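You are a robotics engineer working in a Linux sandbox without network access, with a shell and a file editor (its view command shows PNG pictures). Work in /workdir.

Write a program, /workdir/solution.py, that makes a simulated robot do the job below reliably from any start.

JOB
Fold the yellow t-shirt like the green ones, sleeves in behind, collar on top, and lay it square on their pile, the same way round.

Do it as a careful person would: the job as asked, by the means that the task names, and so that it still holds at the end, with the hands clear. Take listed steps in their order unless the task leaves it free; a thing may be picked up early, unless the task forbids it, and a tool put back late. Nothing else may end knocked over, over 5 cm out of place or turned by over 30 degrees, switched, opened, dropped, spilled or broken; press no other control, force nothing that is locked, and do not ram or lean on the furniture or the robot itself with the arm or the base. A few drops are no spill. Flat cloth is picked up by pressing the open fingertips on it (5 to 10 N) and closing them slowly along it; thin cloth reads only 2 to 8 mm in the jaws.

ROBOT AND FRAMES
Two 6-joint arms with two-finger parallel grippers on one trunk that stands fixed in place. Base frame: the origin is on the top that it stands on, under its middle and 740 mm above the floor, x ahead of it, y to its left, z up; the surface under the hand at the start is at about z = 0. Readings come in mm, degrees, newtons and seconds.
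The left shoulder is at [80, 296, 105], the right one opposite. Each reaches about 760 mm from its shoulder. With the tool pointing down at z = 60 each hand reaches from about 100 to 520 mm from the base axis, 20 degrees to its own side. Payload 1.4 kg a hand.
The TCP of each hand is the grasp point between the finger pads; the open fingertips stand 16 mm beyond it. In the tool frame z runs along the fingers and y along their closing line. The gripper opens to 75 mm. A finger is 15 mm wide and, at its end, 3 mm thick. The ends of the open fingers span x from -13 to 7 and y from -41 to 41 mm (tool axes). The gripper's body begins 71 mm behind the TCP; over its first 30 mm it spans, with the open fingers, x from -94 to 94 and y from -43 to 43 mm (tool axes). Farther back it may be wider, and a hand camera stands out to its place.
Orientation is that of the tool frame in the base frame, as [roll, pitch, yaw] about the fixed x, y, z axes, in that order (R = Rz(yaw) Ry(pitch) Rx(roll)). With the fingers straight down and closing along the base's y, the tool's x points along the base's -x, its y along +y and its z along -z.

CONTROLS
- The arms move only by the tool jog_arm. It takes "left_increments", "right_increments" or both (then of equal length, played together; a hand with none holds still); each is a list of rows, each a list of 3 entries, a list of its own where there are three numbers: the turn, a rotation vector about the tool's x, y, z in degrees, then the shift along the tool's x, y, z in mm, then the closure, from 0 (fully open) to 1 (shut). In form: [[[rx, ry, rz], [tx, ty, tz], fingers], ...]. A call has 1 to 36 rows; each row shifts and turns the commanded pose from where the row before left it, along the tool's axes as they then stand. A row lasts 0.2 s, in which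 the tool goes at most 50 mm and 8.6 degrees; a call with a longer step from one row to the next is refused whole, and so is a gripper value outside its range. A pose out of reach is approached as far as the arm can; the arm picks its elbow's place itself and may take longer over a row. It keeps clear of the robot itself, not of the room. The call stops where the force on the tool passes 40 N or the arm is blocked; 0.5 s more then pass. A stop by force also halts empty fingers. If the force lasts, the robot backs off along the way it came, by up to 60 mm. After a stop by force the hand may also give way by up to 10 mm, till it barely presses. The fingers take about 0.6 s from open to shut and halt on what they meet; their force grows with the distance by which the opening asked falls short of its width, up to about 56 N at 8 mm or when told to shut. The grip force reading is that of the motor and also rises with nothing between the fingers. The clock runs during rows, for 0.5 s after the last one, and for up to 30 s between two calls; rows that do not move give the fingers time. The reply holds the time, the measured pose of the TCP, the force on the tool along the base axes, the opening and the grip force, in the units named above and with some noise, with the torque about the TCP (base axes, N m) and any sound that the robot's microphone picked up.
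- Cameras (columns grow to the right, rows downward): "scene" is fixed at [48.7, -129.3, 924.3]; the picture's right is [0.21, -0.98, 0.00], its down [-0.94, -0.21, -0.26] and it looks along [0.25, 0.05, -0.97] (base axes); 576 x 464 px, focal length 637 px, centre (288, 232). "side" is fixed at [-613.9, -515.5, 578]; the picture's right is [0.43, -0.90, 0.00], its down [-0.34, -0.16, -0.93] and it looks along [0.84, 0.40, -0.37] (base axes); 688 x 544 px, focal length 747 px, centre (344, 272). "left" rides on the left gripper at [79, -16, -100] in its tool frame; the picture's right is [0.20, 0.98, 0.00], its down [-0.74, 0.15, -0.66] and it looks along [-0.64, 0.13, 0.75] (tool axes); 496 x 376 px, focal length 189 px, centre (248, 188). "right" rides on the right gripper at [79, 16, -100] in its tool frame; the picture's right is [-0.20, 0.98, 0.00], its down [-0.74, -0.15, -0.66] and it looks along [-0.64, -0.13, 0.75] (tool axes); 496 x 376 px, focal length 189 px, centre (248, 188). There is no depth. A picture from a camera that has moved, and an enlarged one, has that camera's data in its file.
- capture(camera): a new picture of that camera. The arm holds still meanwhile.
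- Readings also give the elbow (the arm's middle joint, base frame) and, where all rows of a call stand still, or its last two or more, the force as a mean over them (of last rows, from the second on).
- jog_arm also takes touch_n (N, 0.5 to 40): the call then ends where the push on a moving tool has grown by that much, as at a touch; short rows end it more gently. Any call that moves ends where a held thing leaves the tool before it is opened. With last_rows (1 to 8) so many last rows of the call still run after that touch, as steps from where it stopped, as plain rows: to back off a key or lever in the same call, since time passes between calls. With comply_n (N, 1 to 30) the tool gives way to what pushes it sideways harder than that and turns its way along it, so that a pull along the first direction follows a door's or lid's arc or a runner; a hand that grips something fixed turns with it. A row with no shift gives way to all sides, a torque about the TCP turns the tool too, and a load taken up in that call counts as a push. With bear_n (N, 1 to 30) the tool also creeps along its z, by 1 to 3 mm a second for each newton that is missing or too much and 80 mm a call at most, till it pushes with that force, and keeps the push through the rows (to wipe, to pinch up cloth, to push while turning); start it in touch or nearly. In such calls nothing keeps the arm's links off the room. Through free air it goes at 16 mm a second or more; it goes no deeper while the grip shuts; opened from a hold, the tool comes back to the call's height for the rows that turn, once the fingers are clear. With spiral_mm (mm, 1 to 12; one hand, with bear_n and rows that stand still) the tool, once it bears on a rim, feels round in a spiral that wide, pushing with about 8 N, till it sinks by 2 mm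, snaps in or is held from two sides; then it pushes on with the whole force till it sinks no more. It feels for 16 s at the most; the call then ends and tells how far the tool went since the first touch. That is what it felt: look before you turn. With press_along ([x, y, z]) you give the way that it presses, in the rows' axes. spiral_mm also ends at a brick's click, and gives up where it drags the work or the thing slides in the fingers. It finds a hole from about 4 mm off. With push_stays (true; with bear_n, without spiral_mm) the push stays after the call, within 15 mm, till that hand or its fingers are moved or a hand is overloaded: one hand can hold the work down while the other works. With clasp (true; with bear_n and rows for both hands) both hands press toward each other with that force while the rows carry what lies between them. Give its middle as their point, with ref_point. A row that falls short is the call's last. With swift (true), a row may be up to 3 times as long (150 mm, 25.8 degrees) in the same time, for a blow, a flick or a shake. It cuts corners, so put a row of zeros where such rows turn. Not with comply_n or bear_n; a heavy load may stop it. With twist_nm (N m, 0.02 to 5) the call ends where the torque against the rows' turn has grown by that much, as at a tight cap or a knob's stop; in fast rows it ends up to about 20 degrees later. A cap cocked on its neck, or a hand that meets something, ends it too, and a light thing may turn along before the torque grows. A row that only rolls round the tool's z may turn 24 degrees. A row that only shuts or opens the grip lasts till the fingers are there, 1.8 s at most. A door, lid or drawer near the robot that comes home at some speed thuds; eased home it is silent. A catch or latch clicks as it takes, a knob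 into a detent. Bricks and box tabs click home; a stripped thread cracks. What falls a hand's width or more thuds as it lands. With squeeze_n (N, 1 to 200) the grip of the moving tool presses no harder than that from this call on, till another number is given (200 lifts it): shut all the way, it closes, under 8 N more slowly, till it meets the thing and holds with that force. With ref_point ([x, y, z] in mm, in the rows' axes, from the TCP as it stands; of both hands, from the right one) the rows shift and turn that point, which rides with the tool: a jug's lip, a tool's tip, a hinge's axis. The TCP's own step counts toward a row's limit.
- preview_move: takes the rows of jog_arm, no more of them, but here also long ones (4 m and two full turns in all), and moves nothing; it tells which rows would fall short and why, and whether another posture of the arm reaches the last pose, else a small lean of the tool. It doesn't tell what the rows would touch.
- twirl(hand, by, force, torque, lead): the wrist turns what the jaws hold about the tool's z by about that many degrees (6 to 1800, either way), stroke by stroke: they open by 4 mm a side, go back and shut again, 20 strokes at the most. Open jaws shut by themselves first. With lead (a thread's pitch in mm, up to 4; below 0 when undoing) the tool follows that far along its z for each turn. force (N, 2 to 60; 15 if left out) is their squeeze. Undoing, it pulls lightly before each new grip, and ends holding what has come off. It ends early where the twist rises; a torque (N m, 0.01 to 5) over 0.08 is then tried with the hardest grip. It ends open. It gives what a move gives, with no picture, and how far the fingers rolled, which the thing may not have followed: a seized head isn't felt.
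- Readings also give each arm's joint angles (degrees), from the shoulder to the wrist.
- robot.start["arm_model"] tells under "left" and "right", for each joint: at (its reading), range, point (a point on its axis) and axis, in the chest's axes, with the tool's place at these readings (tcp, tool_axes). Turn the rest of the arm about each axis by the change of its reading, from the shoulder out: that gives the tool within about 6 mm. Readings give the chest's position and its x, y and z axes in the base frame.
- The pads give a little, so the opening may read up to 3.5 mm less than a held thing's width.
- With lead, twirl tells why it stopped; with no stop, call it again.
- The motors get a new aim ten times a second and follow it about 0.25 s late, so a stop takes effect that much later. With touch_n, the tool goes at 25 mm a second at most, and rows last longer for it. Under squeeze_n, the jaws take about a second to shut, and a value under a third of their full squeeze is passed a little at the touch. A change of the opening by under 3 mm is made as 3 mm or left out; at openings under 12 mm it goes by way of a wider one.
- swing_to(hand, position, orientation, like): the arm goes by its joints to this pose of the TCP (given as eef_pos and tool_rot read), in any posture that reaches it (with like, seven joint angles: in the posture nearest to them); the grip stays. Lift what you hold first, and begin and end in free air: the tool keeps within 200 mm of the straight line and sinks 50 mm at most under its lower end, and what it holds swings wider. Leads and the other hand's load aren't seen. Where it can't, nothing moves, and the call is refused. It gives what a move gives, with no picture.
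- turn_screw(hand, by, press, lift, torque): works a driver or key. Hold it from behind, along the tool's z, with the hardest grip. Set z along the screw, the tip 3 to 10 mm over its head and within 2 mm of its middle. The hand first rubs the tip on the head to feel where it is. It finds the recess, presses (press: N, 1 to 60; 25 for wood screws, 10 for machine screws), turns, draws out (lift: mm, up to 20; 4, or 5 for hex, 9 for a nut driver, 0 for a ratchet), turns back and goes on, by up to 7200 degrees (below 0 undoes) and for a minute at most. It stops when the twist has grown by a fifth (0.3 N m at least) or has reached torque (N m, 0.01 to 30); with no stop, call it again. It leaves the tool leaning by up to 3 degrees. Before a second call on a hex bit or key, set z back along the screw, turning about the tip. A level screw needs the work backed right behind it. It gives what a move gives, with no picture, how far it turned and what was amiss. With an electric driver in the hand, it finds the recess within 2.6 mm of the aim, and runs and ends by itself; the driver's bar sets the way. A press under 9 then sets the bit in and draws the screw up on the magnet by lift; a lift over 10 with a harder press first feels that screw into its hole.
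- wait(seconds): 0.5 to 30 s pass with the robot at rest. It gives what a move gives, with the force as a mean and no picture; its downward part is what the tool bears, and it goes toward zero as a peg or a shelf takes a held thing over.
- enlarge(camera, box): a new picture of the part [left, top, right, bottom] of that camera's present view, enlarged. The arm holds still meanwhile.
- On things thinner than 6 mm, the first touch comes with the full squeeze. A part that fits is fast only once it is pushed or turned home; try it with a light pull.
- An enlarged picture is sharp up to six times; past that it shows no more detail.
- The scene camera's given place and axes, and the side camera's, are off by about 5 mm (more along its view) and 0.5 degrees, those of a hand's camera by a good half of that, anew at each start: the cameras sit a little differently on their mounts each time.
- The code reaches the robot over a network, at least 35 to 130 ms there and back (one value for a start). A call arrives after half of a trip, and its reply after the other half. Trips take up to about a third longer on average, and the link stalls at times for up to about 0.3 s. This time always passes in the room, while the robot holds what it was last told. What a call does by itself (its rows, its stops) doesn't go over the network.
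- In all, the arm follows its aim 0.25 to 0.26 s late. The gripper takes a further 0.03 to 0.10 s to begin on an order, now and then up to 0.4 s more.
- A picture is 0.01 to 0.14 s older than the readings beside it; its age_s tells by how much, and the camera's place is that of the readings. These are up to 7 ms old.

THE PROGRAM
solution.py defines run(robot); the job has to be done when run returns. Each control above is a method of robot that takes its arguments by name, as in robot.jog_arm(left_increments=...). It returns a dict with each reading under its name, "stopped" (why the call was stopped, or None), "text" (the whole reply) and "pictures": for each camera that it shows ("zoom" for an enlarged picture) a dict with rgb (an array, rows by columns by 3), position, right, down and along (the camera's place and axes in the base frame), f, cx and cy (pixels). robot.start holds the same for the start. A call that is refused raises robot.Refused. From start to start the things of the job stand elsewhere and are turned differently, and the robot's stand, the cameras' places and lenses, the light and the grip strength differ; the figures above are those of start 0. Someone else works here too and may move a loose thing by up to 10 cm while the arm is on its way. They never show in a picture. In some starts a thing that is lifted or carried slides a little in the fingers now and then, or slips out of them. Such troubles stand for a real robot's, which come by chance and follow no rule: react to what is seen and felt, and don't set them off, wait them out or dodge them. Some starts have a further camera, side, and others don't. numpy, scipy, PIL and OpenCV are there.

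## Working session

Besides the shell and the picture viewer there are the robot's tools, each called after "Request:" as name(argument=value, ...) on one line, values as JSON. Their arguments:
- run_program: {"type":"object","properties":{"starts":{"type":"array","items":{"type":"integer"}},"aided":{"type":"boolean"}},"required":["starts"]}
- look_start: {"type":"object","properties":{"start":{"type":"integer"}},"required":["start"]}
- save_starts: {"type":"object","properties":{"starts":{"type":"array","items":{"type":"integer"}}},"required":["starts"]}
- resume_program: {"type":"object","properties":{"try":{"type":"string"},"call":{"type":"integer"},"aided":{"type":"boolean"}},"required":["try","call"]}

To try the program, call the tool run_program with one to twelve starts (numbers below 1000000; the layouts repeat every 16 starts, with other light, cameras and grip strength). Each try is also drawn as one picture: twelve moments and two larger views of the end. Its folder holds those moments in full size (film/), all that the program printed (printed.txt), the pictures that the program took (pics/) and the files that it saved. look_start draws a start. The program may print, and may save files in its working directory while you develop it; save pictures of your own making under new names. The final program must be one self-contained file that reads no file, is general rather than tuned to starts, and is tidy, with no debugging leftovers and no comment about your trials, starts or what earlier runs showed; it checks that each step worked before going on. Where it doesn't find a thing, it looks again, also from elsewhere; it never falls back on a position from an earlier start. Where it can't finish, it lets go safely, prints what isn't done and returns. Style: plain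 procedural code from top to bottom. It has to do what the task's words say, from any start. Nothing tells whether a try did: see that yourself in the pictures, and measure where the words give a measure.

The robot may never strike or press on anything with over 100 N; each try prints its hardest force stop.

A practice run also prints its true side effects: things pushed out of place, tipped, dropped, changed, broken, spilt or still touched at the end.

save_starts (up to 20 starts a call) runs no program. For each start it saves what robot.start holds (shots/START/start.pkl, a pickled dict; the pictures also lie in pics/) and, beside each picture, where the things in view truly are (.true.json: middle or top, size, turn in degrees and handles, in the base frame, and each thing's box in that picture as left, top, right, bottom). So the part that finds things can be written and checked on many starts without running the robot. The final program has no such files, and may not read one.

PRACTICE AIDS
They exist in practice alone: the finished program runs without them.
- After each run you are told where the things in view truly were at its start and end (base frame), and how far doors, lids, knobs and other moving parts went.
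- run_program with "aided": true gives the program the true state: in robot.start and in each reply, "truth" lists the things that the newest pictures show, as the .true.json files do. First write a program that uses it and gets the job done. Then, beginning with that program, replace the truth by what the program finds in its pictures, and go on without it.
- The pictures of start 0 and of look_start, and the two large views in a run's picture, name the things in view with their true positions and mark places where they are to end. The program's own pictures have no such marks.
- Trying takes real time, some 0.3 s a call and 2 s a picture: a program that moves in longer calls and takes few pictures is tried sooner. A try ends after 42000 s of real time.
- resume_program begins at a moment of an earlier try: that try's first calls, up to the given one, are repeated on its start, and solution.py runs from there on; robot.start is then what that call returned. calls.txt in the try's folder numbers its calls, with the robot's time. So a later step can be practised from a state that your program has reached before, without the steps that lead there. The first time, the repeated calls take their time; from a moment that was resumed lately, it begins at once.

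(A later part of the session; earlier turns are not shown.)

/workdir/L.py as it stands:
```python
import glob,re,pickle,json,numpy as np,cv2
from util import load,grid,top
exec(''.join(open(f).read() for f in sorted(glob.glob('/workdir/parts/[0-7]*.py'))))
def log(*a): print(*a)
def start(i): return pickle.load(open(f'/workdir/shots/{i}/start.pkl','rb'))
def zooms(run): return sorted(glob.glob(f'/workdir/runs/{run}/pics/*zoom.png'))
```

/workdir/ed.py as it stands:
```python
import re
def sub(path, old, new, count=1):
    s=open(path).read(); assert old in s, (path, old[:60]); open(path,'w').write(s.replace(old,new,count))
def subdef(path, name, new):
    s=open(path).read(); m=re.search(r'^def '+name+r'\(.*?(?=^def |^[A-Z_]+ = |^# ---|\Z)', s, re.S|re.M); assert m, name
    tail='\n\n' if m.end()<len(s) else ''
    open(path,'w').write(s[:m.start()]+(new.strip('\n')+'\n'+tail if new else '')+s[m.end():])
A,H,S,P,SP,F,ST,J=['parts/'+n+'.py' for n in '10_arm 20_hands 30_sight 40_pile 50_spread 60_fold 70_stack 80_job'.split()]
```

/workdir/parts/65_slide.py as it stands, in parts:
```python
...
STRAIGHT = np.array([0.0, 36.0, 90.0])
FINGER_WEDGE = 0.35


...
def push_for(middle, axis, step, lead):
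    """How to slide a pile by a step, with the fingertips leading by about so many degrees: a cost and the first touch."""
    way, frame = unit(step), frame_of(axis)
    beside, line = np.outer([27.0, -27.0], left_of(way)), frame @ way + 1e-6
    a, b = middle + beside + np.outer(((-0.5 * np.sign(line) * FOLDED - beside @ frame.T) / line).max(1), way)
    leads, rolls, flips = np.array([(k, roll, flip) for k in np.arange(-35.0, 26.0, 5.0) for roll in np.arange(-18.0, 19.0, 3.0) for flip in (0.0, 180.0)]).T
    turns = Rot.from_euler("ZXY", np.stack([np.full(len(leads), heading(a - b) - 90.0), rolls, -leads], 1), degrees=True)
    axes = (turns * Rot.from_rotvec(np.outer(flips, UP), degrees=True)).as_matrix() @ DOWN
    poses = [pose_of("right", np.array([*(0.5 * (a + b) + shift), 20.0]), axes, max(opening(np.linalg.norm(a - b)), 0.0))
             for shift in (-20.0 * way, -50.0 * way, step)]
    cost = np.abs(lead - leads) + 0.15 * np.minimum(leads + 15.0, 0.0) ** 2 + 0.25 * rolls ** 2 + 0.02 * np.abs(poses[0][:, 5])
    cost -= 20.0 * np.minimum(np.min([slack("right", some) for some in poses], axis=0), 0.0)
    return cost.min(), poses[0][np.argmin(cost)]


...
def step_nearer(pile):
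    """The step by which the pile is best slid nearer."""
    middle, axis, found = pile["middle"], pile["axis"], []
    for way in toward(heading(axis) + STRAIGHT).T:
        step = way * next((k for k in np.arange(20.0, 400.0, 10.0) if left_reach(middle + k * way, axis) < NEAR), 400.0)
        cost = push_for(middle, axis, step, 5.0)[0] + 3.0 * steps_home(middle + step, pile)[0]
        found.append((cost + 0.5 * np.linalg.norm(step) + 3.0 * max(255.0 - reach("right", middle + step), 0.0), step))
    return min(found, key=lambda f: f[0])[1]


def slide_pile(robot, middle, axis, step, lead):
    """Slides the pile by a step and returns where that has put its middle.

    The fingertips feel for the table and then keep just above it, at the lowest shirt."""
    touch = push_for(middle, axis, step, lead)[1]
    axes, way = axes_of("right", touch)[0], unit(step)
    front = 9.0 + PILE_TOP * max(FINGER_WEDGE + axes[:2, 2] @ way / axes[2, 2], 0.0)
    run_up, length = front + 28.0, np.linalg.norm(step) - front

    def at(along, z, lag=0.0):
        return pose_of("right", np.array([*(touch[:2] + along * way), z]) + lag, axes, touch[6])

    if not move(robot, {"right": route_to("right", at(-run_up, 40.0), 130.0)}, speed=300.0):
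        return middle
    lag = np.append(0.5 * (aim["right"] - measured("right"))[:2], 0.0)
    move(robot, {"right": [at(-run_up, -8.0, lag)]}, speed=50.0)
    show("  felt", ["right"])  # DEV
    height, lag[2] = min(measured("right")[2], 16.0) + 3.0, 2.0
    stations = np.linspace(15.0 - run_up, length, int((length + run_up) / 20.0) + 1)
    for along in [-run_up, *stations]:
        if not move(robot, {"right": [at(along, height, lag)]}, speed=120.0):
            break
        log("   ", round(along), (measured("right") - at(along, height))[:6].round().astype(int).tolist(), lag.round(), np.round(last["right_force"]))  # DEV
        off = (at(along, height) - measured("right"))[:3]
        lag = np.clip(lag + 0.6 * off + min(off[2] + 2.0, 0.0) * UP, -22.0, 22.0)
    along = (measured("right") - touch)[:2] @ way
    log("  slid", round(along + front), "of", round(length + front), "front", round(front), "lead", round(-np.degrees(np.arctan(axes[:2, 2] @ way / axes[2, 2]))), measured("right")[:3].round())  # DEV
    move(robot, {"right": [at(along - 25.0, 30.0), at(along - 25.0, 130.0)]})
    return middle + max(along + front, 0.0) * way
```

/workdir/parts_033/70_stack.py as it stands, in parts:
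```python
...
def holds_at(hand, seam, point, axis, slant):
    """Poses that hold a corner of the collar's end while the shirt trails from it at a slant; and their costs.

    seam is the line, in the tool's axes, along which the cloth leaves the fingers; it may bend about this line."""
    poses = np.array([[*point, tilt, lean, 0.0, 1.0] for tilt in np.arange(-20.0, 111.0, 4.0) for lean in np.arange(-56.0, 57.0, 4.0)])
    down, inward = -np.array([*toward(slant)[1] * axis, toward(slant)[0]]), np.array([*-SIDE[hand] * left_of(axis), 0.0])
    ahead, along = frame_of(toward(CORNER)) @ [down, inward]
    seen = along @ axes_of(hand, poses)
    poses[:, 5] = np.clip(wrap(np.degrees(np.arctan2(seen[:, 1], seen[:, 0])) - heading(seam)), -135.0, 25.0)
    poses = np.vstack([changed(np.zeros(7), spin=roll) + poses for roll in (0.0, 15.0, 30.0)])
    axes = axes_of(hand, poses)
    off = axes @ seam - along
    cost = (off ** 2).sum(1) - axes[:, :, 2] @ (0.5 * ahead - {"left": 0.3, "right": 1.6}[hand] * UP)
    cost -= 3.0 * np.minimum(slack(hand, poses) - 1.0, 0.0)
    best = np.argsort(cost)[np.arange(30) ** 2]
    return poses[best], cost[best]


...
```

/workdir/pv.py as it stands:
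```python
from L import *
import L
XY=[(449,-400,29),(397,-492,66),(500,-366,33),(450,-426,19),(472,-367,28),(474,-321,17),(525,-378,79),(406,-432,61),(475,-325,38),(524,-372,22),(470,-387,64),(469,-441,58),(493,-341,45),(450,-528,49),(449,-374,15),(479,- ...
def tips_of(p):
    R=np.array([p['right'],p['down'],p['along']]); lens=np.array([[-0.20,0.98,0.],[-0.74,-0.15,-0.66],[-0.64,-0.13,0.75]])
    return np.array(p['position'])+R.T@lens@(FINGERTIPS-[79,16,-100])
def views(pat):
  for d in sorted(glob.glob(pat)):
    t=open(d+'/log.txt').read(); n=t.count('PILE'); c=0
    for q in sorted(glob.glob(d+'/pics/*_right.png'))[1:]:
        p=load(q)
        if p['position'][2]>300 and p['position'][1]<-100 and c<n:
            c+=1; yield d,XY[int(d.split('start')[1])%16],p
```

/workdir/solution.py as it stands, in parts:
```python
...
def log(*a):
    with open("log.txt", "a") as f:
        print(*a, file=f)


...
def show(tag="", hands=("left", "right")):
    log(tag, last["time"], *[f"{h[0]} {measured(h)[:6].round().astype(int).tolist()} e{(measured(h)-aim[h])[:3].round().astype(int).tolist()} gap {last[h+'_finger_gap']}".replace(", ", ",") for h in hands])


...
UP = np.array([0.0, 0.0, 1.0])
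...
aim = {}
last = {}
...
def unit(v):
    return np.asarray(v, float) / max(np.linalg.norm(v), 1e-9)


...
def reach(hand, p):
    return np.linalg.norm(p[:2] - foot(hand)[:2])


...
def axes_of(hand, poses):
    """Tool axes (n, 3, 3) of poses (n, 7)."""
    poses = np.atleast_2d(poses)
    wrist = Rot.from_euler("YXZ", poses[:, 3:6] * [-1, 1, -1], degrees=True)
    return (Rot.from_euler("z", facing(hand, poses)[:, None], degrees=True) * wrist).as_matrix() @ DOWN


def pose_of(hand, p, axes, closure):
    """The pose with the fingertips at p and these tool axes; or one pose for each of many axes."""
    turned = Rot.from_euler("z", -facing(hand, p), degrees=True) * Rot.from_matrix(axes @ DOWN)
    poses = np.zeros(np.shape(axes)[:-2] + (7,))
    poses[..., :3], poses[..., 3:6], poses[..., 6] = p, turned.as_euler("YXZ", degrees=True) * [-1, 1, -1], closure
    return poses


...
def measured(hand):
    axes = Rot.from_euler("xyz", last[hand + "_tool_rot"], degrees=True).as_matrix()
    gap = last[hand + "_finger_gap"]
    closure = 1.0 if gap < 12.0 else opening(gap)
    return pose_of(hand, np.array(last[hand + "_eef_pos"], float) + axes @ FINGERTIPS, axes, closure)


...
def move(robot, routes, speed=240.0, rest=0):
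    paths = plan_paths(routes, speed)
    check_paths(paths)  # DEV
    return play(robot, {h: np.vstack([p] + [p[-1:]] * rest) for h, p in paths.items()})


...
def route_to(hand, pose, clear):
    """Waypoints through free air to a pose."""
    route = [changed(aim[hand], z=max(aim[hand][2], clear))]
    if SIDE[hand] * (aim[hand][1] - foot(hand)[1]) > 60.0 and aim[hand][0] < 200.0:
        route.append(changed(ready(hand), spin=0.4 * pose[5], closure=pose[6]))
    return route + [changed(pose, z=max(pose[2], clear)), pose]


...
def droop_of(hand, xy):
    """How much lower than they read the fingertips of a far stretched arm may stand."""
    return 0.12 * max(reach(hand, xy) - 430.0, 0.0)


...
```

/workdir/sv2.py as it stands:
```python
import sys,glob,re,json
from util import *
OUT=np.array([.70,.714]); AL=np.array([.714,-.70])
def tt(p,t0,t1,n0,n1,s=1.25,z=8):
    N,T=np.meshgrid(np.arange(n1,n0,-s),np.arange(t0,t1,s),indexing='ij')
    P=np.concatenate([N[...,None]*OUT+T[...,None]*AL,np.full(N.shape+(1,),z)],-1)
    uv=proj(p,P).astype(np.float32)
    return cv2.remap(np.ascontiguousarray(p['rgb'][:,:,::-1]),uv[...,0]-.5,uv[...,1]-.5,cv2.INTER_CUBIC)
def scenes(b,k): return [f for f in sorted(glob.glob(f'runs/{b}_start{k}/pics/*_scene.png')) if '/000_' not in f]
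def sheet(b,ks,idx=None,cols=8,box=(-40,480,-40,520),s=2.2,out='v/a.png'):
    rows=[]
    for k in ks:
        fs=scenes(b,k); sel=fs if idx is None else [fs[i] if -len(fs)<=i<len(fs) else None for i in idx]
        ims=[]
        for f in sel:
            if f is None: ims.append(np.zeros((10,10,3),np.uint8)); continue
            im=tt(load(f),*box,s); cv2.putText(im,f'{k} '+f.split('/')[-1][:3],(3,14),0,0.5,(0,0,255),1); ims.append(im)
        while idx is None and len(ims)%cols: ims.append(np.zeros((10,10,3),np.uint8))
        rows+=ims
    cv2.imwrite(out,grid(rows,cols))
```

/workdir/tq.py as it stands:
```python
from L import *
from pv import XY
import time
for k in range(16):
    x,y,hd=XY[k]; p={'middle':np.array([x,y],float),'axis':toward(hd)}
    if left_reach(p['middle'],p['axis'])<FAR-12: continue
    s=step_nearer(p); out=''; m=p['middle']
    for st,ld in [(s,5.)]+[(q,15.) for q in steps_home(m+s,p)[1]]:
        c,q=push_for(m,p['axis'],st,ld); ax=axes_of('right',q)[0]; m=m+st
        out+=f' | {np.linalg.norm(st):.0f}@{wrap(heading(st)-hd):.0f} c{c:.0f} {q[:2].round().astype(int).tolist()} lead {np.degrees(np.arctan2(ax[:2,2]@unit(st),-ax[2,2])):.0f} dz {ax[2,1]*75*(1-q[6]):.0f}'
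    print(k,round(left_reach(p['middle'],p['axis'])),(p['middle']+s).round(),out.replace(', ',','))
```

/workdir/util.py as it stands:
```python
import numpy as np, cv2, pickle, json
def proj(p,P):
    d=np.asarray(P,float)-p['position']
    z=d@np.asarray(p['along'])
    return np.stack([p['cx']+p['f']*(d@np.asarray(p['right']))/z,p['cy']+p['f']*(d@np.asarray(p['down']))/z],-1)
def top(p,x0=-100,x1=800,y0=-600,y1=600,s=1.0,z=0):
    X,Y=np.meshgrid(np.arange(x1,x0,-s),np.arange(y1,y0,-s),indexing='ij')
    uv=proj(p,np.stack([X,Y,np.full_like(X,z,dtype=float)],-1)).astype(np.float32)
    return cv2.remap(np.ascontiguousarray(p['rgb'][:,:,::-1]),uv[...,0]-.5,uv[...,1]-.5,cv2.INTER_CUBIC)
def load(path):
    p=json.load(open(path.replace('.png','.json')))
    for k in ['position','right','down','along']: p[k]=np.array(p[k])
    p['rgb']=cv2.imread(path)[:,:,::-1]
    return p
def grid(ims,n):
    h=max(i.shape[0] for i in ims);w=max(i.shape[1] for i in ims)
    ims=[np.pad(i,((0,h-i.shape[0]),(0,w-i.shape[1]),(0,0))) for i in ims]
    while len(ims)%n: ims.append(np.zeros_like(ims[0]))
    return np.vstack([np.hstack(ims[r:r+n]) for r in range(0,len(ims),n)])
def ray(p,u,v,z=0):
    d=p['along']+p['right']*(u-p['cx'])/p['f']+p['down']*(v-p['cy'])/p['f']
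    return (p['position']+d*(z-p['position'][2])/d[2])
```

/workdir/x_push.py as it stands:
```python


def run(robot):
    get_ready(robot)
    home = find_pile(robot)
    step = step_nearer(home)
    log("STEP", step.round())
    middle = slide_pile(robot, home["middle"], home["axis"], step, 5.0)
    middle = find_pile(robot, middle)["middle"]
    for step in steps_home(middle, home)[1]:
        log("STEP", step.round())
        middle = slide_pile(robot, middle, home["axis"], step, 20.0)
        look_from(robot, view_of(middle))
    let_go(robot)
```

```bash
cd /workdir && python - <<'E'
from ed import *
sub(ST,'for lean in np.arange(-56.0, 57.0, 4.0)])','for lean in np.arange(-12.0, 61.0, 4.0)])')
E
python tp.py 0 2 4 5 8 12 14 3 9 15 1n 6n 7n 10n 11n 13n 2>&1 | sed 's/np.float64//g' | cut -c1-200; python bs.py 030 48 49 55 58 59
```

```text
{'left': [320.0, 96.0, 4.0, 17.0, -5.0, -74.0, 1.0], 'right': [394.0, 24.0, 4.0, 13.0, 19.0, -9.0, 1.0]} [71.87972931] [15.68578512]
0 [ 449. -400.] 746 [[11, 23, 36, 59, 6, 6, 9, 7, 5], [34, 4, 3, 3, 2, 2, 1, 7, 12]] path [(4.9), (0.7)] arms 77.0 35 [748, 747, 741, 741, 742]
2 [ 500. -366.] 743 [[11, 23, 36, 65, 11, 11, 14, 11, 8], [34, 4, 3, 2, 4, 2, 2, 16, 11]] path [(8.1), (1.0)] arms 77.0 34 [745, 744, 738, 738, 740]
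4 [ 472. -367.] 731 [[11, 23, 36, 64, 9, 7, 18, 6, 2], [34, 4, 3, 1, 5, 2, 3, 3, 16]] path [(1.6), (0.8)] arms 77.0 33 [724, 724, 722, 726, 729]
5 [ 474. -321.] 714 [[11, 23, 36, 59, 46, 58, 49, 21, 16], [34, 4, 3, 1, 2, 3, 1, 5, 17]] path [(10.1), (0.6)] arms 77.0 32 [663, 663, 678, 696, 707]
8 [ 475. -325.] 705 [[11, 23, 36, 59, 7, 5, 37, 38, 39], [34, 4, 3, 1, 2, 2, 3, 4, 17]] path [(5.6), (0.8)] arms 77.0 33 [707, 706, 694, 688, 687]
12 [ 493. -341.] 742 [[11, 23, 36, 54, 2, 4, 15, 13, 29], [34, 4, 3, 4, 5, 2, 3, 8, 4]] path [(3.1), (0.5)] arms 77.0 34 [744, 743, 722, 710, 705]
14 [ 449. -374.] 743 [[11, 23, 36, 64, 2, 20, 25, 3, 3], [34, 4, 3, 3, 2, 3, 2, 8, 11]] path [(2.7), (0.3)] arms 77.0 33 [697, 698, 711, 727, 736]
3 [ 450. -426.] 780 [[11, 23, 36, 64, 2, 15, 3, 4, 3], [34, 4, 3, 4, 4, 1, 1, 5, 5]] path [(3.3), (0.5)] arms 77.0 35 [753, 753, 759, 769, 775]
9 [ 524. -372.] 777 [[11, 23, 36, 69, 5, 3, 3, 4, 1], [34, 4, 3, 3, 6, 2, 4, 15, 2]] path [(1.0), (0.7)] arms 75.0 34 [740, 740, 750, 764, 772]
15 [ 479. -364.] 767 [[11, 23, 36, 49, 5, 3, 3, 18, 28], [34, 4, 3, 3, 5, 2, 1, 3, 1]] path [(4.6), (1.0)] arms 72.0 36 [770, 769, 740, 720, 712]
1n [ 368. -355.] 755 [[11, 23, 36, 34, 5, 11, 37, 35, 8], [34, 4, 3, 2, 3, 1, 3, 4, 4]] path [(7.5), (0.4)] arms 29.0 37 [758, 756, 704, 663, 643]
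6n [ 483. -287.] 760 [[11, 23, 36, 34, 4, 2, 6, 17, 6], [34, 4, 3, 2, 4, 5, 3, 8, 3]] path [(3.3), (0.3)] arms 33.0 37 [763, 761, 707, 664, 643]
7n [ 397. -363.] 761 [[11, 23, 36, 38, 3, 3, 26, 26, 16], [34, 4, 3, 1, 2, 2, 2, 5, 5]] path [(4.5), (0.6)] arms 38.0 37 [764, 762, 716, 680, 664]
10n [ 407. -356.] 764 [[11, 23, 36, 38, 2, 3, 15, 28, 15], [34, 4, 3, 2, 3, 2, 2, 4, 4]] path [(2.8), (0.8)] arms 44.0 37 [767, 765, 717, 680, 662]
11n [ 367. -377.] 760 [[11, 23, 36, 38, 10, 4, 22, 26, 16], [34, 4, 3, 3, 3, 1, 3, 9, 3]] path [(4.8), (0.7)] arms 27.0 38 [763, 761, 716, 680, 664]
13n [ 314. -410.] 761 [[11, 23, 36, 40, 4, 2, 33, 30, 23], [34, 4, 3, 1, 13, 39, 1, 4, 2]] path [(3.0), (0.2)] arms 17.0 45 [764, 762, 721, 690, 676]
     [[50, -5, -74], [64, 4, -45], [72, 16, -5], [72, 20, -6], [72, 28, -9], [96, -8, -8], [88, -4, 8], [84, -4, -26], [76, 28, -66], [80, 24, -83]]
     [[13, 19, -9], [28, 28, -21], [32, 52, -58], [40, 48, -49], [48, 40, -43], [48, 48, -45], [48, 28, -32], [12, 40, -87], [0, 32, -86], [-8, 16, -81]]
```

View /workdir/v/a.png

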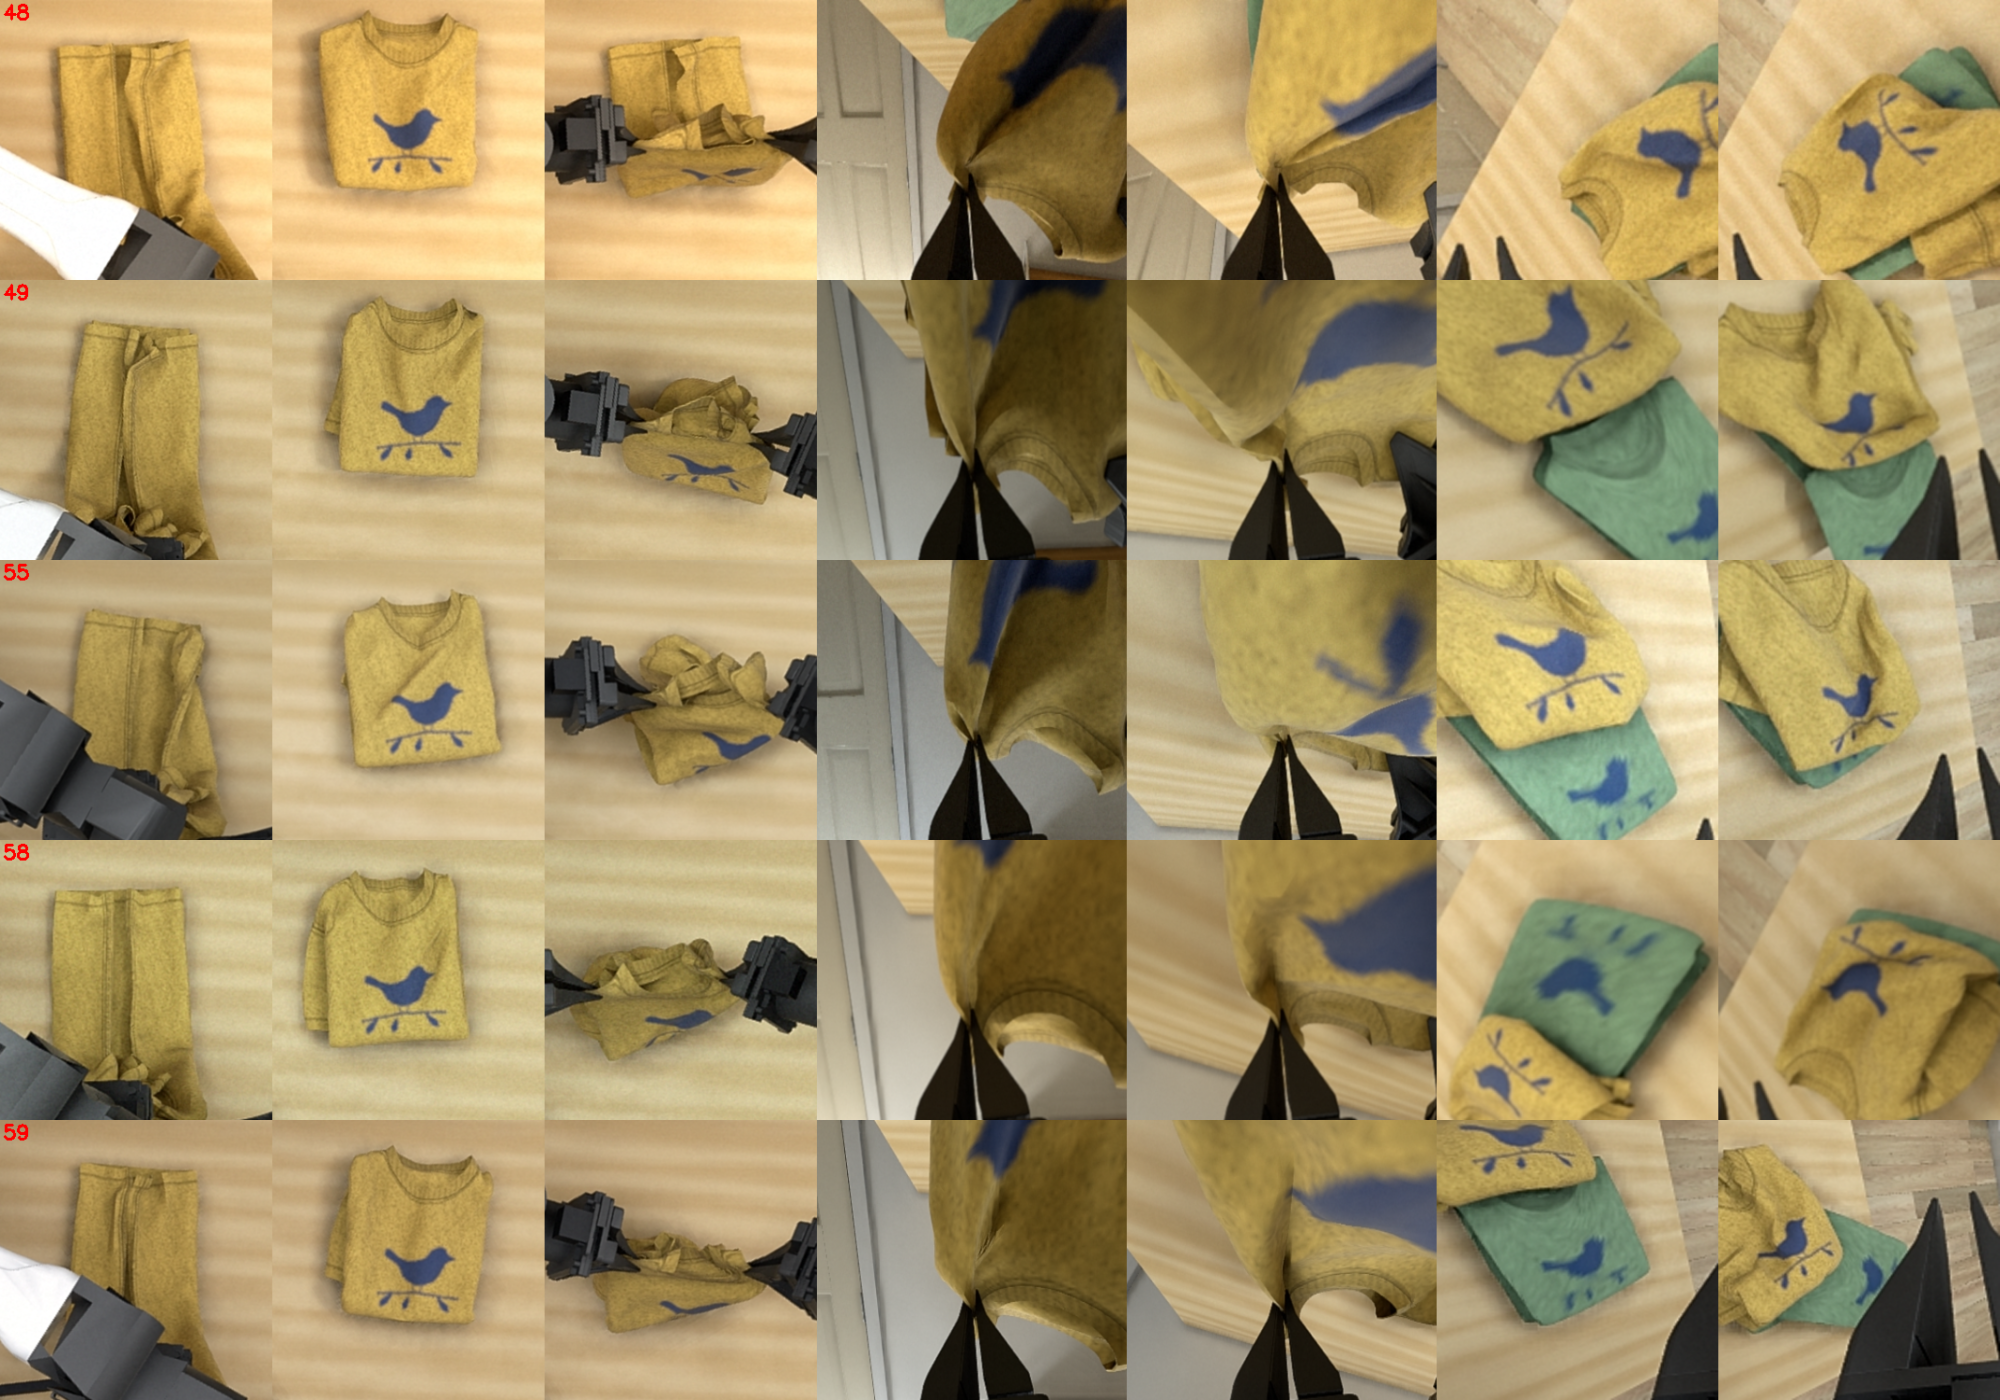

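```bash
cd /workdir && python - <<'E'
from ed import *
SL='parts/65_slide.py'
sub(SL,'FINGER_WEDGE = 0.35\n','')
sub(SL,'for shift in (-20.0 * way, -50.0 * way, step)]','for shift in (-10.0 * way, -55.0 * way, step)]')
sub(SL,'3.0 * max(255.0 - reach("right", middle + step), 0.0)','4.0 * max(305.0 - reach("right", middle + step), 0.0)')
subdef(SL,'slide_pile','''
def slide_pile(robot, middle, axis, step, lead):
    """Slides the pile by a step and returns where that has put its middle.

    The fingertips feel for the table and then keep just above it, at the lowest shirt."""
    touch = push_for(middle, axis, step, lead)[1]
    axes, way = axes_of("right", touch)[0], unit(step)
    front = max(22.0 * axes[:2, 2] @ way / axes[2, 2], 0.0)
    run_up, length = front + 32.0, np.linalg.norm(step) - front

    def at(along, z, lag=0.0):
        xy = touch[:2] + along * way
        return pose_of("right", np.array([*xy, z + droop_of("right", xy)]) + lag, axes, touch[6])

    if not move(robot, {"right": route_to("right", at(-run_up, 40.0), 130.0)}, speed=300.0):
        return middle
    lag = np.append(0.5 * (aim["right"] - measured("right"))[:2], 0.0)
    move(robot, {"right": [at(-run_up, -10.0, lag)]}, speed=50.0)
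    show("  felt", ["right"])  # DEV
    height, lag[2] = min(measured("right")[2] - at(-run_up, 0.0)[2], 10.0) + 3.0, 2.0
    stations = np.linspace(15.0 - run_up, length, int((length + run_up) / 20.0) + 1)
    for along in [-run_up, *stations]:
        if not move(robot, {"right": [at(along, height, lag)]}, speed=120.0):
            break
        log("   ", round(along), (measured("right") - at(along, height))[:6].round().astype(int).tolist(), lag.round(), np.round(last["right_force"]))  # DEV
        off = (at(along, height) - measured("right"))[:3]
        lag = np.clip(lag + 0.6 * off + min(off[2] + 2.0, 0.0) * UP, -22.0, 22.0)
    along = (measured("right") - touch)[:2] @ way
    log("  slid", round(along + front), "of", round(length + front), "front", round(front), "lead", round(-np.degrees(np.arctan(axes[:2, 2] @ way / axes[2, 2]))), measured("right")[:3].round())  # DEV
    move(robot, {"right": [at(along - 25.0, 30.0), at(along - 25.0, 130.0)]})
    return middle + max(along + front, 0.0) * way
''')
E
python tq.py; cat parts/*.py x_push.py > solution.py
```

```text
1 895 [ 368. -355.]  | 140@36 c38 [424,-620] lead -20 dz 6 | 82@-90 c0 [274,-313] lead 15 dz -0 | 113@-180 c24 [494,-275] lead -5 dz -3
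3 780 [ 443. -407.]  | 20@90 c39 [484,-523] lead -20 dz 6 | 20@-90 c1 [410,-310] lead 15 dz 0
6 860 [ 483. -287.]  | 100@36 c137 [580,-497] lead -36 dz 11 | 81@-180 c33 [506,-166] lead -15 dz -3 | 59@-90 c0 [366,-347] lead 15 dz 0
7 830 [ 397. -363.]  | 70@36 c21 [422,-562] lead -15 dz 0 | 57@180 c13 [458,-254] lead 5 dz -3 | 41@-90 c5 [280,-362] lead 10 dz -0
9 777 [ 517. -353.]  | 20@90 c90 [563,-467] lead -30 dz 8 | 20@-90 c1 [478,-258] lead 15 dz 0
10 815 [ 407. -356.]  | 70@90 c72 [563,-432] lead -30 dz 3 | 70@-90 c0 [315,-311] lead 15 dz -0
11 852 [ 367. -377.]  | 120@90 c100 [556,-496] lead -35 dz -0 | 120@-90 c1 [280,-323] lead 15 dz -0
13 909 [ 464. -369.]  | 160@36 c82 [439,-659] lead -25 dz 11 | 129@-180 c49 [545,-275] lead -20 dz -6 | 94@-90 c0 [301,-399] lead 15 dz 0
```

Request:
run_program(starts=[65,70,71,74,75,77], aided=true)

```text
start 65: the program ran to its end; ended at 68 s after 50 calls; force stops 0; side effects: none; picture: runs/035_start65/film.png
truly, at the start (base frame, mm): yellow stamped t-shirt middle [228.0, -173.0, 30.0], its own corners (two of the hem, then the upper outer ends) [[195.0, -189.0, 2.0], [161.0, -141.0, 2.0], [174.0, -181.0, 23.0], [252.0, -148.0, 2.0]], the middle of its top edge [207.0, -104.0, 2.0], 21% lying open; folded green t-shirt middle [397.0, -492.0, 31.0], turned -24.0 degrees; folded green t-shirt middle [397.0, -480.0, 10.0], turned -27.0 degrees
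truly, at the end (base frame, mm): yellow stamped t-shirt middle [228.0, -173.0, 30.0], its own corners (two of the hem, then the upper outer ends) [[195.0, -189.0, 2.0], [161.0, -141.0, 2.0], [174.0, -181.0, 23.0], [252.0, -148.0, 2.0]], the middle of its top edge [207.0, -104.0, 2.0], 21% lying open; folded green t-shirt middle [409.0, -484.0, 10.0], turned -24.0 degrees; folded green t-shirt middle [416.0, -494.0, 31.0], turned -22.0 degrees

start 70: the program ran to its end; ended at 63 s after 47 calls; force stops 0; side effects: none; picture: runs/035_start70/film.png
truly, at the start (base frame, mm): yellow stamped t-shirt middle [228.0, -173.0, 30.0], its own corners (two of the hem, then the upper outer ends) [[195.0, -189.0, 2.0], [161.0, -141.0, 2.0], [174.0, -181.0, 23.0], [252.0, -148.0, 2.0]], the middle of its top edge [207.0, -104.0, 2.0], 21% lying open; folded green t-shirt middle [525.0, -378.0, 31.0], turned -11.0 degrees; folded green t-shirt middle [524.0, -370.0, 10.0], turned -14.0 degrees
truly, at the end (base frame, mm): yellow stamped t-shirt middle [228.0, -173.0, 30.0], its own corners (two of the hem, then the upper outer ends) [[195.0, -189.0, 2.0], [161.0, -141.0, 2.0], [174.0, -181.0, 23.0], [252.0, -148.0, 2.0]], the middle of its top edge [207.0, -104.0, 2.0], 21% lying open; folded green t-shirt middle [535.0, -400.0, 10.0], turned -14.0 degrees; folded green t-shirt middle [542.0, -392.0, 31.0], turned -13.0 degrees

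start 71: the program ran to its end; ended at 60 s after 43 calls; force stops 0; side effects: none; picture: runs/035_start71/film.png
truly, at the start (base frame, mm): yellow stamped t-shirt middle [228.0, -173.0, 30.0], its own corners (two of the hem, then the upper outer ends) [[195.0, -189.0, 2.0], [161.0, -141.0, 2.0], [174.0, -181.0, 23.0], [252.0, -148.0, 2.0]], the middle of its top edge [207.0, -104.0, 2.0], 21% lying open; folded green t-shirt middle [406.0, -432.0, 31.0], turned -29.0 degrees; folded green t-shirt middle [404.0, -417.0, 10.0], turned -31.0 degrees
truly, at the end (base frame, mm): yellow stamped t-shirt middle [228.0, -173.0, 30.0], its own corners (two of the hem, then the upper outer ends) [[195.0, -189.0, 2.0], [161.0, -141.0, 2.0], [174.0, -181.0, 23.0], [252.0, -148.0, 2.0]], the middle of its top edge [207.0, -104.0, 2.0], 21% lying open; folded green t-shirt middle [404.0, -432.0, 31.0], turned -33.0 degrees; folded green t-shirt middle [397.0, -418.0, 10.0], turned -31.0 degrees

start 74: the program ran to its end; ended at 42 s after 31 calls; force stops 0; side effects: none; picture: runs/035_start74/film.png
truly, at the start (base frame, mm): yellow stamped t-shirt middle [228.0, -173.0, 30.0], its own corners (two of the hem, then the upper outer ends) [[195.0, -189.0, 2.0], [161.0, -141.0, 2.0], [174.0, -181.0, 23.0], [252.0, -148.0, 2.0]], the middle of its top edge [207.0, -104.0, 2.0], 21% lying open; folded green t-shirt middle [470.0, -387.0, 31.0], turned -26.0 degrees; folded green t-shirt middle [469.0, -374.0, 10.0], turned -28.0 degrees
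truly, at the end (base frame, mm): yellow stamped t-shirt middle [228.0, -173.0, 30.0], its own corners (two of the hem, then the upper outer ends) [[195.0, -189.0, 2.0], [161.0, -141.0, 2.0], [174.0, -181.0, 23.0], [252.0, -148.0, 2.0]], the middle of its top edge [207.0, -104.0, 2.0], 21% lying open; folded green t-shirt middle [467.0, -395.0, 31.0], turned -29.0 degrees; folded green t-shirt middle [468.0, -371.0, 10.0], turned -29.0 degrees

start 75: the program ran to its end; ended at 94 s after 67 calls; force stops 0; side effects: none; picture: runs/035_start75/film.png
truly, at the start (base frame, mm): yellow stamped t-shirt middle [228.0, -173.0, 30.0], its own corners (two of the hem, then the upper outer ends) [[195.0, -189.0, 2.0], [161.0, -141.0, 2.0], [174.0, -181.0, 23.0], [252.0, -148.0, 2.0]], the middle of its top edge [207.0, -104.0, 2.0], 21% lying open; folded green t-shirt middle [469.0, -441.0, 31.0], turned -32.0 degrees; folded green t-shirt middle [468.0, -425.0, 10.0], turned -35.0 degrees
truly, at the end (base frame, mm): yellow stamped t-shirt middle [228.0, -173.0, 30.0], its own corners (two of the hem, then the upper outer ends) [[195.0, -189.0, 2.0], [161.0, -141.0, 2.0], [174.0, -181.0, 23.0], [252.0, -148.0, 2.0]], the middle of its top edge [207.0, -104.0, 2.0], 21% lying open; folded green t-shirt middle [456.0, -463.0, 31.0], turned -39.0 degrees; folded green t-shirt middle [456.0, -433.0, 10.0], turned -36.0 degrees

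start 77: the program ran to its end; ended at 65 s after 53 calls; force stops 0; side effects: none; picture: runs/035_start77/film.png
truly, at the start (base frame, mm): yellow stamped t-shirt middle [228.0, -173.0, 30.0], its own corners (two of the hem, then the upper outer ends) [[195.0, -189.0, 2.0], [161.0, -141.0, 2.0], [174.0, -181.0, 23.0], [252.0, -148.0, 2.0]], the middle of its top edge [207.0, -104.0, 2.0], 21% lying open; folded green t-shirt middle [450.0, -528.0, 31.0], turned -41.0 degrees; folded green t-shirt middle [453.0, -515.0, 10.0], turned -43.0 degrees
truly, at the end (base frame, mm): yellow stamped t-shirt middle [228.0, -173.0, 30.0], its own corners (two of the hem, then the upper outer ends) [[195.0, -189.0, 2.0], [161.0, -141.0, 2.0], [174.0, -181.0, 23.0], [252.0, -148.0, 2.0]], the middle of its top edge [207.0, -104.0, 2.0], 21% lying open; folded green t-shirt middle [453.0, -513.0, 31.0], turned -43.0 degrees; folded green t-shirt middle [464.0, -488.0, 10.0], turned -43.0 degrees
```

```bash
cd /workdir && for k in 65 70 71 74 75 77; do echo == $k; grep -v "^    \|corner\|PILE" runs/035_start$k/log.txt | grep -v truth | cut -c1-150; done
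```

```text
== 65
   green [397.0, -492.0, 31.0] 66.0 0
   green [397.0, -480.0, 10.0] 63.0 0
STEP [-32. 136.]
  felt 18.4 r [442,-657,16,22,-13,30] e[-1,0,15] gap 54.2
  slid 134 of 140 front 10 lead -25 [ 407. -494.   11.]
   green [381.0, -359.0, 31.0] 62.0 0
   green [385.0, -366.0, 10.0] 61.0 0
STEP [ 63. -27.]
  felt 37.8 r [255,-308,3,17,-9,18] e[-2,2,13] gap 54.0
  slid 70 of 68 front 0 lead 20 [ 350. -348.    6.]
   green [447.0, -384.0, 31.0] 62.0 0
   green [436.0, -385.0, 10.0] 62.0 0
STEP [-42. -99.]
  felt 52.5 r [508,-246,8,3,4,-61] e[1,-4,16] gap 55.2
  slid 108 of 108 front 2 lead -5 [ 451. -373.   10.]
   green [416.0, -494.0, 31.0] 68.0 0
   green [409.0, -484.0, 10.0] 66.0 0
== 70
   green [525.0, -378.0, 31.0] 79.0 0
   green [524.0, -370.0, 10.0] 76.0 0
STEP [-49.  98.]
  felt 15.7 r [617,-537,22,39,-9,42] e[-4,9,10] gap 54.2
  slid 104 of 110 front 16 lead -36 [ 564. -418.   23.]
   green [493.0, -280.0, 31.0] 75.0 0
   green [497.0, -293.0, 10.0] 75.0 0
STEP [-13. -81.]
  felt 34.8 r [527,-130,16,6,10,119] e[-1,3,18] gap 54.4
  slid 81 of 83 front 4 lead -10 [ 508. -245.   14.]
   green [480.0, -385.0, 31.0] 76.0 0
   green [485.0, -394.0, 10.0] 75.0 0
STEP [55. -9.]
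  felt 51.0 r [357,-353,5,20,-1,-1] e[-3,-4,15] gap 55.1
  slid 59 of 56 front 0 lead 20 [ 442. -363.    9.]
   green [542.0, -392.0, 31.0] 77.0 0
   green [535.0, -400.0, 10.0] 76.0 0
== 71
   green [406.0, -432.0, 31.0] 61.0 0
   green [404.0, -417.0, 10.0] 59.0 0
STEP [-9. 69.]
  felt 17.9 r [433,-601,10,12,-9,41] e[1,1,15] gap 54.3
  slid 68 of 70 front 6 lead -15 [ 416. -499.    8.]
   green [400.0, -366.0, 31.0] 59.0 0
   green [403.0, -363.0, 10.0] 58.0 0
STEP [-24. -44.]
  felt 34.1 r [475,-229,4,0,-5,-51] e[1,5,14] gap 54.2
  slid 50 of 50 front 0 lead 5 [ 434. -304.    8.]
   green [381.0, -413.0, 31.0] 62.0 0
   green [385.0, -410.0, 10.0] 61.0 0
STEP [ 33. -18.]
  felt 48.7 r [255,-347,3,13,-6,15] e[-1,2,13] gap 54.9
  slid 32 of 37 front 0 lead 15 [ 312. -379.    7.]
   green [404.0, -432.0, 31.0] 57.0 0
   green [397.0, -418.0, 10.0] 59.0 0
== 74
   green [470.0, -387.0, 31.0] 64.0 0
   green [469.0, -374.0, 10.0] 62.0 0
STEP [-63.  31.]
  felt 13.2 r [620,-449,26,35,-5,9] e[4,7,18] gap 53.6
  slid 63 of 70 front 15 lead -35 [ 527. -408.   24.]
   green [418.0, -364.0, 31.0] 68.0 0
   green [436.0, -356.0, 10.0] 63.0 0
STEP [ 52. -26.]
  felt 29.7 r [306,-299,4,18,-8,25] e[-4,2,14] gap 53.6
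  slid 56 of 58 front 0 lead 20 [ 382. -339.    9.]
   green [467.0, -395.0, 31.0] 61.0 0
   green [468.0, -371.0, 10.0] 61.0 0
== 75
   green [469.0, -441.0, 31.0] 58.0 0
   green [468.0, -425.0, 10.0] 55.0 0
STEP [-114.   63.]
  felt 13.4 r [602,-515,26,36,-3,5] e[3,5,18] gap 53.7
  slid 116 of 130 front 15 lead -35 [ 470. -438.   25.]
   green [370.0, -380.0, 31.0] 59.0 0
   green [402.0, -381.0, 10.0] 55.0 0
STEP [-23. -42.]
  felt 63.1 r [457,-195,4,-4,-8,-45] e[0,6,14] gap 53.7
  slid 46 of 48 front 0 lead 10 [ 415. -270.    7.]
   green [362.0, -393.0, 31.0] 62.0 0
   green [394.0, -393.0, 10.0] 58.0 0
STEP [112. -62.]
  felt 77.6 r [239,-311,3,12,-8,25] e[-4,2,13] gap 54.1
  slid 129 of 129 front 0 lead 15 [ 377. -390.    7.]
   green [456.0, -463.0, 31.0] 51.0 0
== 77
   green [450.0, -528.0, 31.0] 49.0 0
   green [453.0, -515.0, 10.0] 47.0 0
STEP [ 11. 150.]
  felt 15.9 r [436,-696,22,25,-12,47] e[0,-3,18] gap 54.2
  slid 147 of 150 front 10 lead -25 [ 450. -513.   15.]
   green [480.0, -387.0, 31.0] 38.0 0
   green [488.0, -406.0, 10.0] 40.0 0
STEP [-78. -92.]
  felt 37.0 r [586,-257,18,21,9,-45] e[0,4,17] gap 54.2
  slid 114 of 120 front 8 lead -20 [ 489. -373.   14.]
   green [438.0, -499.0, 31.0] 52.0 0
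   green [452.0, -478.0, 10.0] 51.0 0
STEP [ 49. -42.]
  felt 53.0 r [303,-384,1,19,-6,21] e[-2,4,11] gap 53.9
  slid 64 of 64 front 0 lead 20 [ 373. -446.    3.]
   green [453.0, -513.0, 31.0] 47.0 0
   green [464.0, -488.0, 10.0] 47.0 0
```

```bash
cd /workdir && grep "PILE\|corner\|green" runs/035_start75/log.txt | cut -c1-150; ls runs/035_start75/pics; python - <<'E'
import cv2,glob,numpy as np
from util import grid
fs=sorted(glob.glob('runs/035_start75/pics/*_right.png'))[1:13]
cv2.imwrite('v/a.png',grid([cv2.imread(f) for f in fs],4))
E
```

```text
   green [469.0, -441.0, 31.0] 58.0 0
PILE 6.6 [ 472.5 -437.2   60.6    0.3   -0.9   15.8] 2.1 True
   green [468.0, -425.0, 10.0] 55.0 0
  corner [-8.  5.]
PILE 9.7 [ 464.5 -441.9   61.    -0.3    0.1   15.4] 2.1 True
   green [370.0, -380.0, 31.0] 59.0 0
   green [402.0, -381.0, 10.0] 55.0 0
PILE 26.8 [ 370.5 -336.4   60.5    9.9   -1.2  -14.7] 6.1 False
PILE 28.9 [ 356.2 -330.7   59.1   11.4    1.7  -13. ] 5.1 False
PILE 31.0 [ 363.9 -330.2   59.4   11.5    0.1  -15.3] 5.1 False
PILE 35.5 [ 318.5 -465.3   62.3  -14.3    7.9  -71.9] 2.8 False
PILE 40.0 [ 373.5 -331.4   60.6   10.8   -1.7  -18.2] 5.9 False
PILE 42.1 [ 370.6 -336.8   59.5   10.    -1.2  -17.3] 6.0 False
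PILE 46.9 [ 298.4 -379.2   62.3   -1.1   13.6   -8.5] 3.6 False
PILE 51.8 [ 377.2 -336.7   60.    10.    -2.8  -23.3] 5.9 False
PILE 53.8 [ 375.5 -337.5   59.8    9.6   -2.3  -18. ] 5.7 True
  corner [-37. -29.]
  corner [-1. -1.]
PILE 58.7 [ 382.2 -384.8   59.4    1.1   -3.2   -9.7] 8.0 False
   green [362.0, -393.0, 31.0] 62.0 0
   green [394.0, -393.0, 10.0] 58.0 0
   green [456.0, -463.0, 31.0] 51.0 0
000_left.json
000_left.png
000_right.json
000_right.png
000_scene.json
000_scene.png
000_side.json
000_side.png
004_right.json
004_right.png
006_right.json
006_right.png
024_right.json
024_right.png
026_right.json
026_right.png
028_right.json
028_right.png
031_right.json
031_right.png
033_right.json
033_right.png
036_right.json
036_right.png
038_right.json
038_right.png
041_right.json
041_right.png
043_right.json
043_right.png
046_right.json
046_right.png
048_right.json
048_right.png
062_right.json
062_right.png
080_right.json
080_right.png
```

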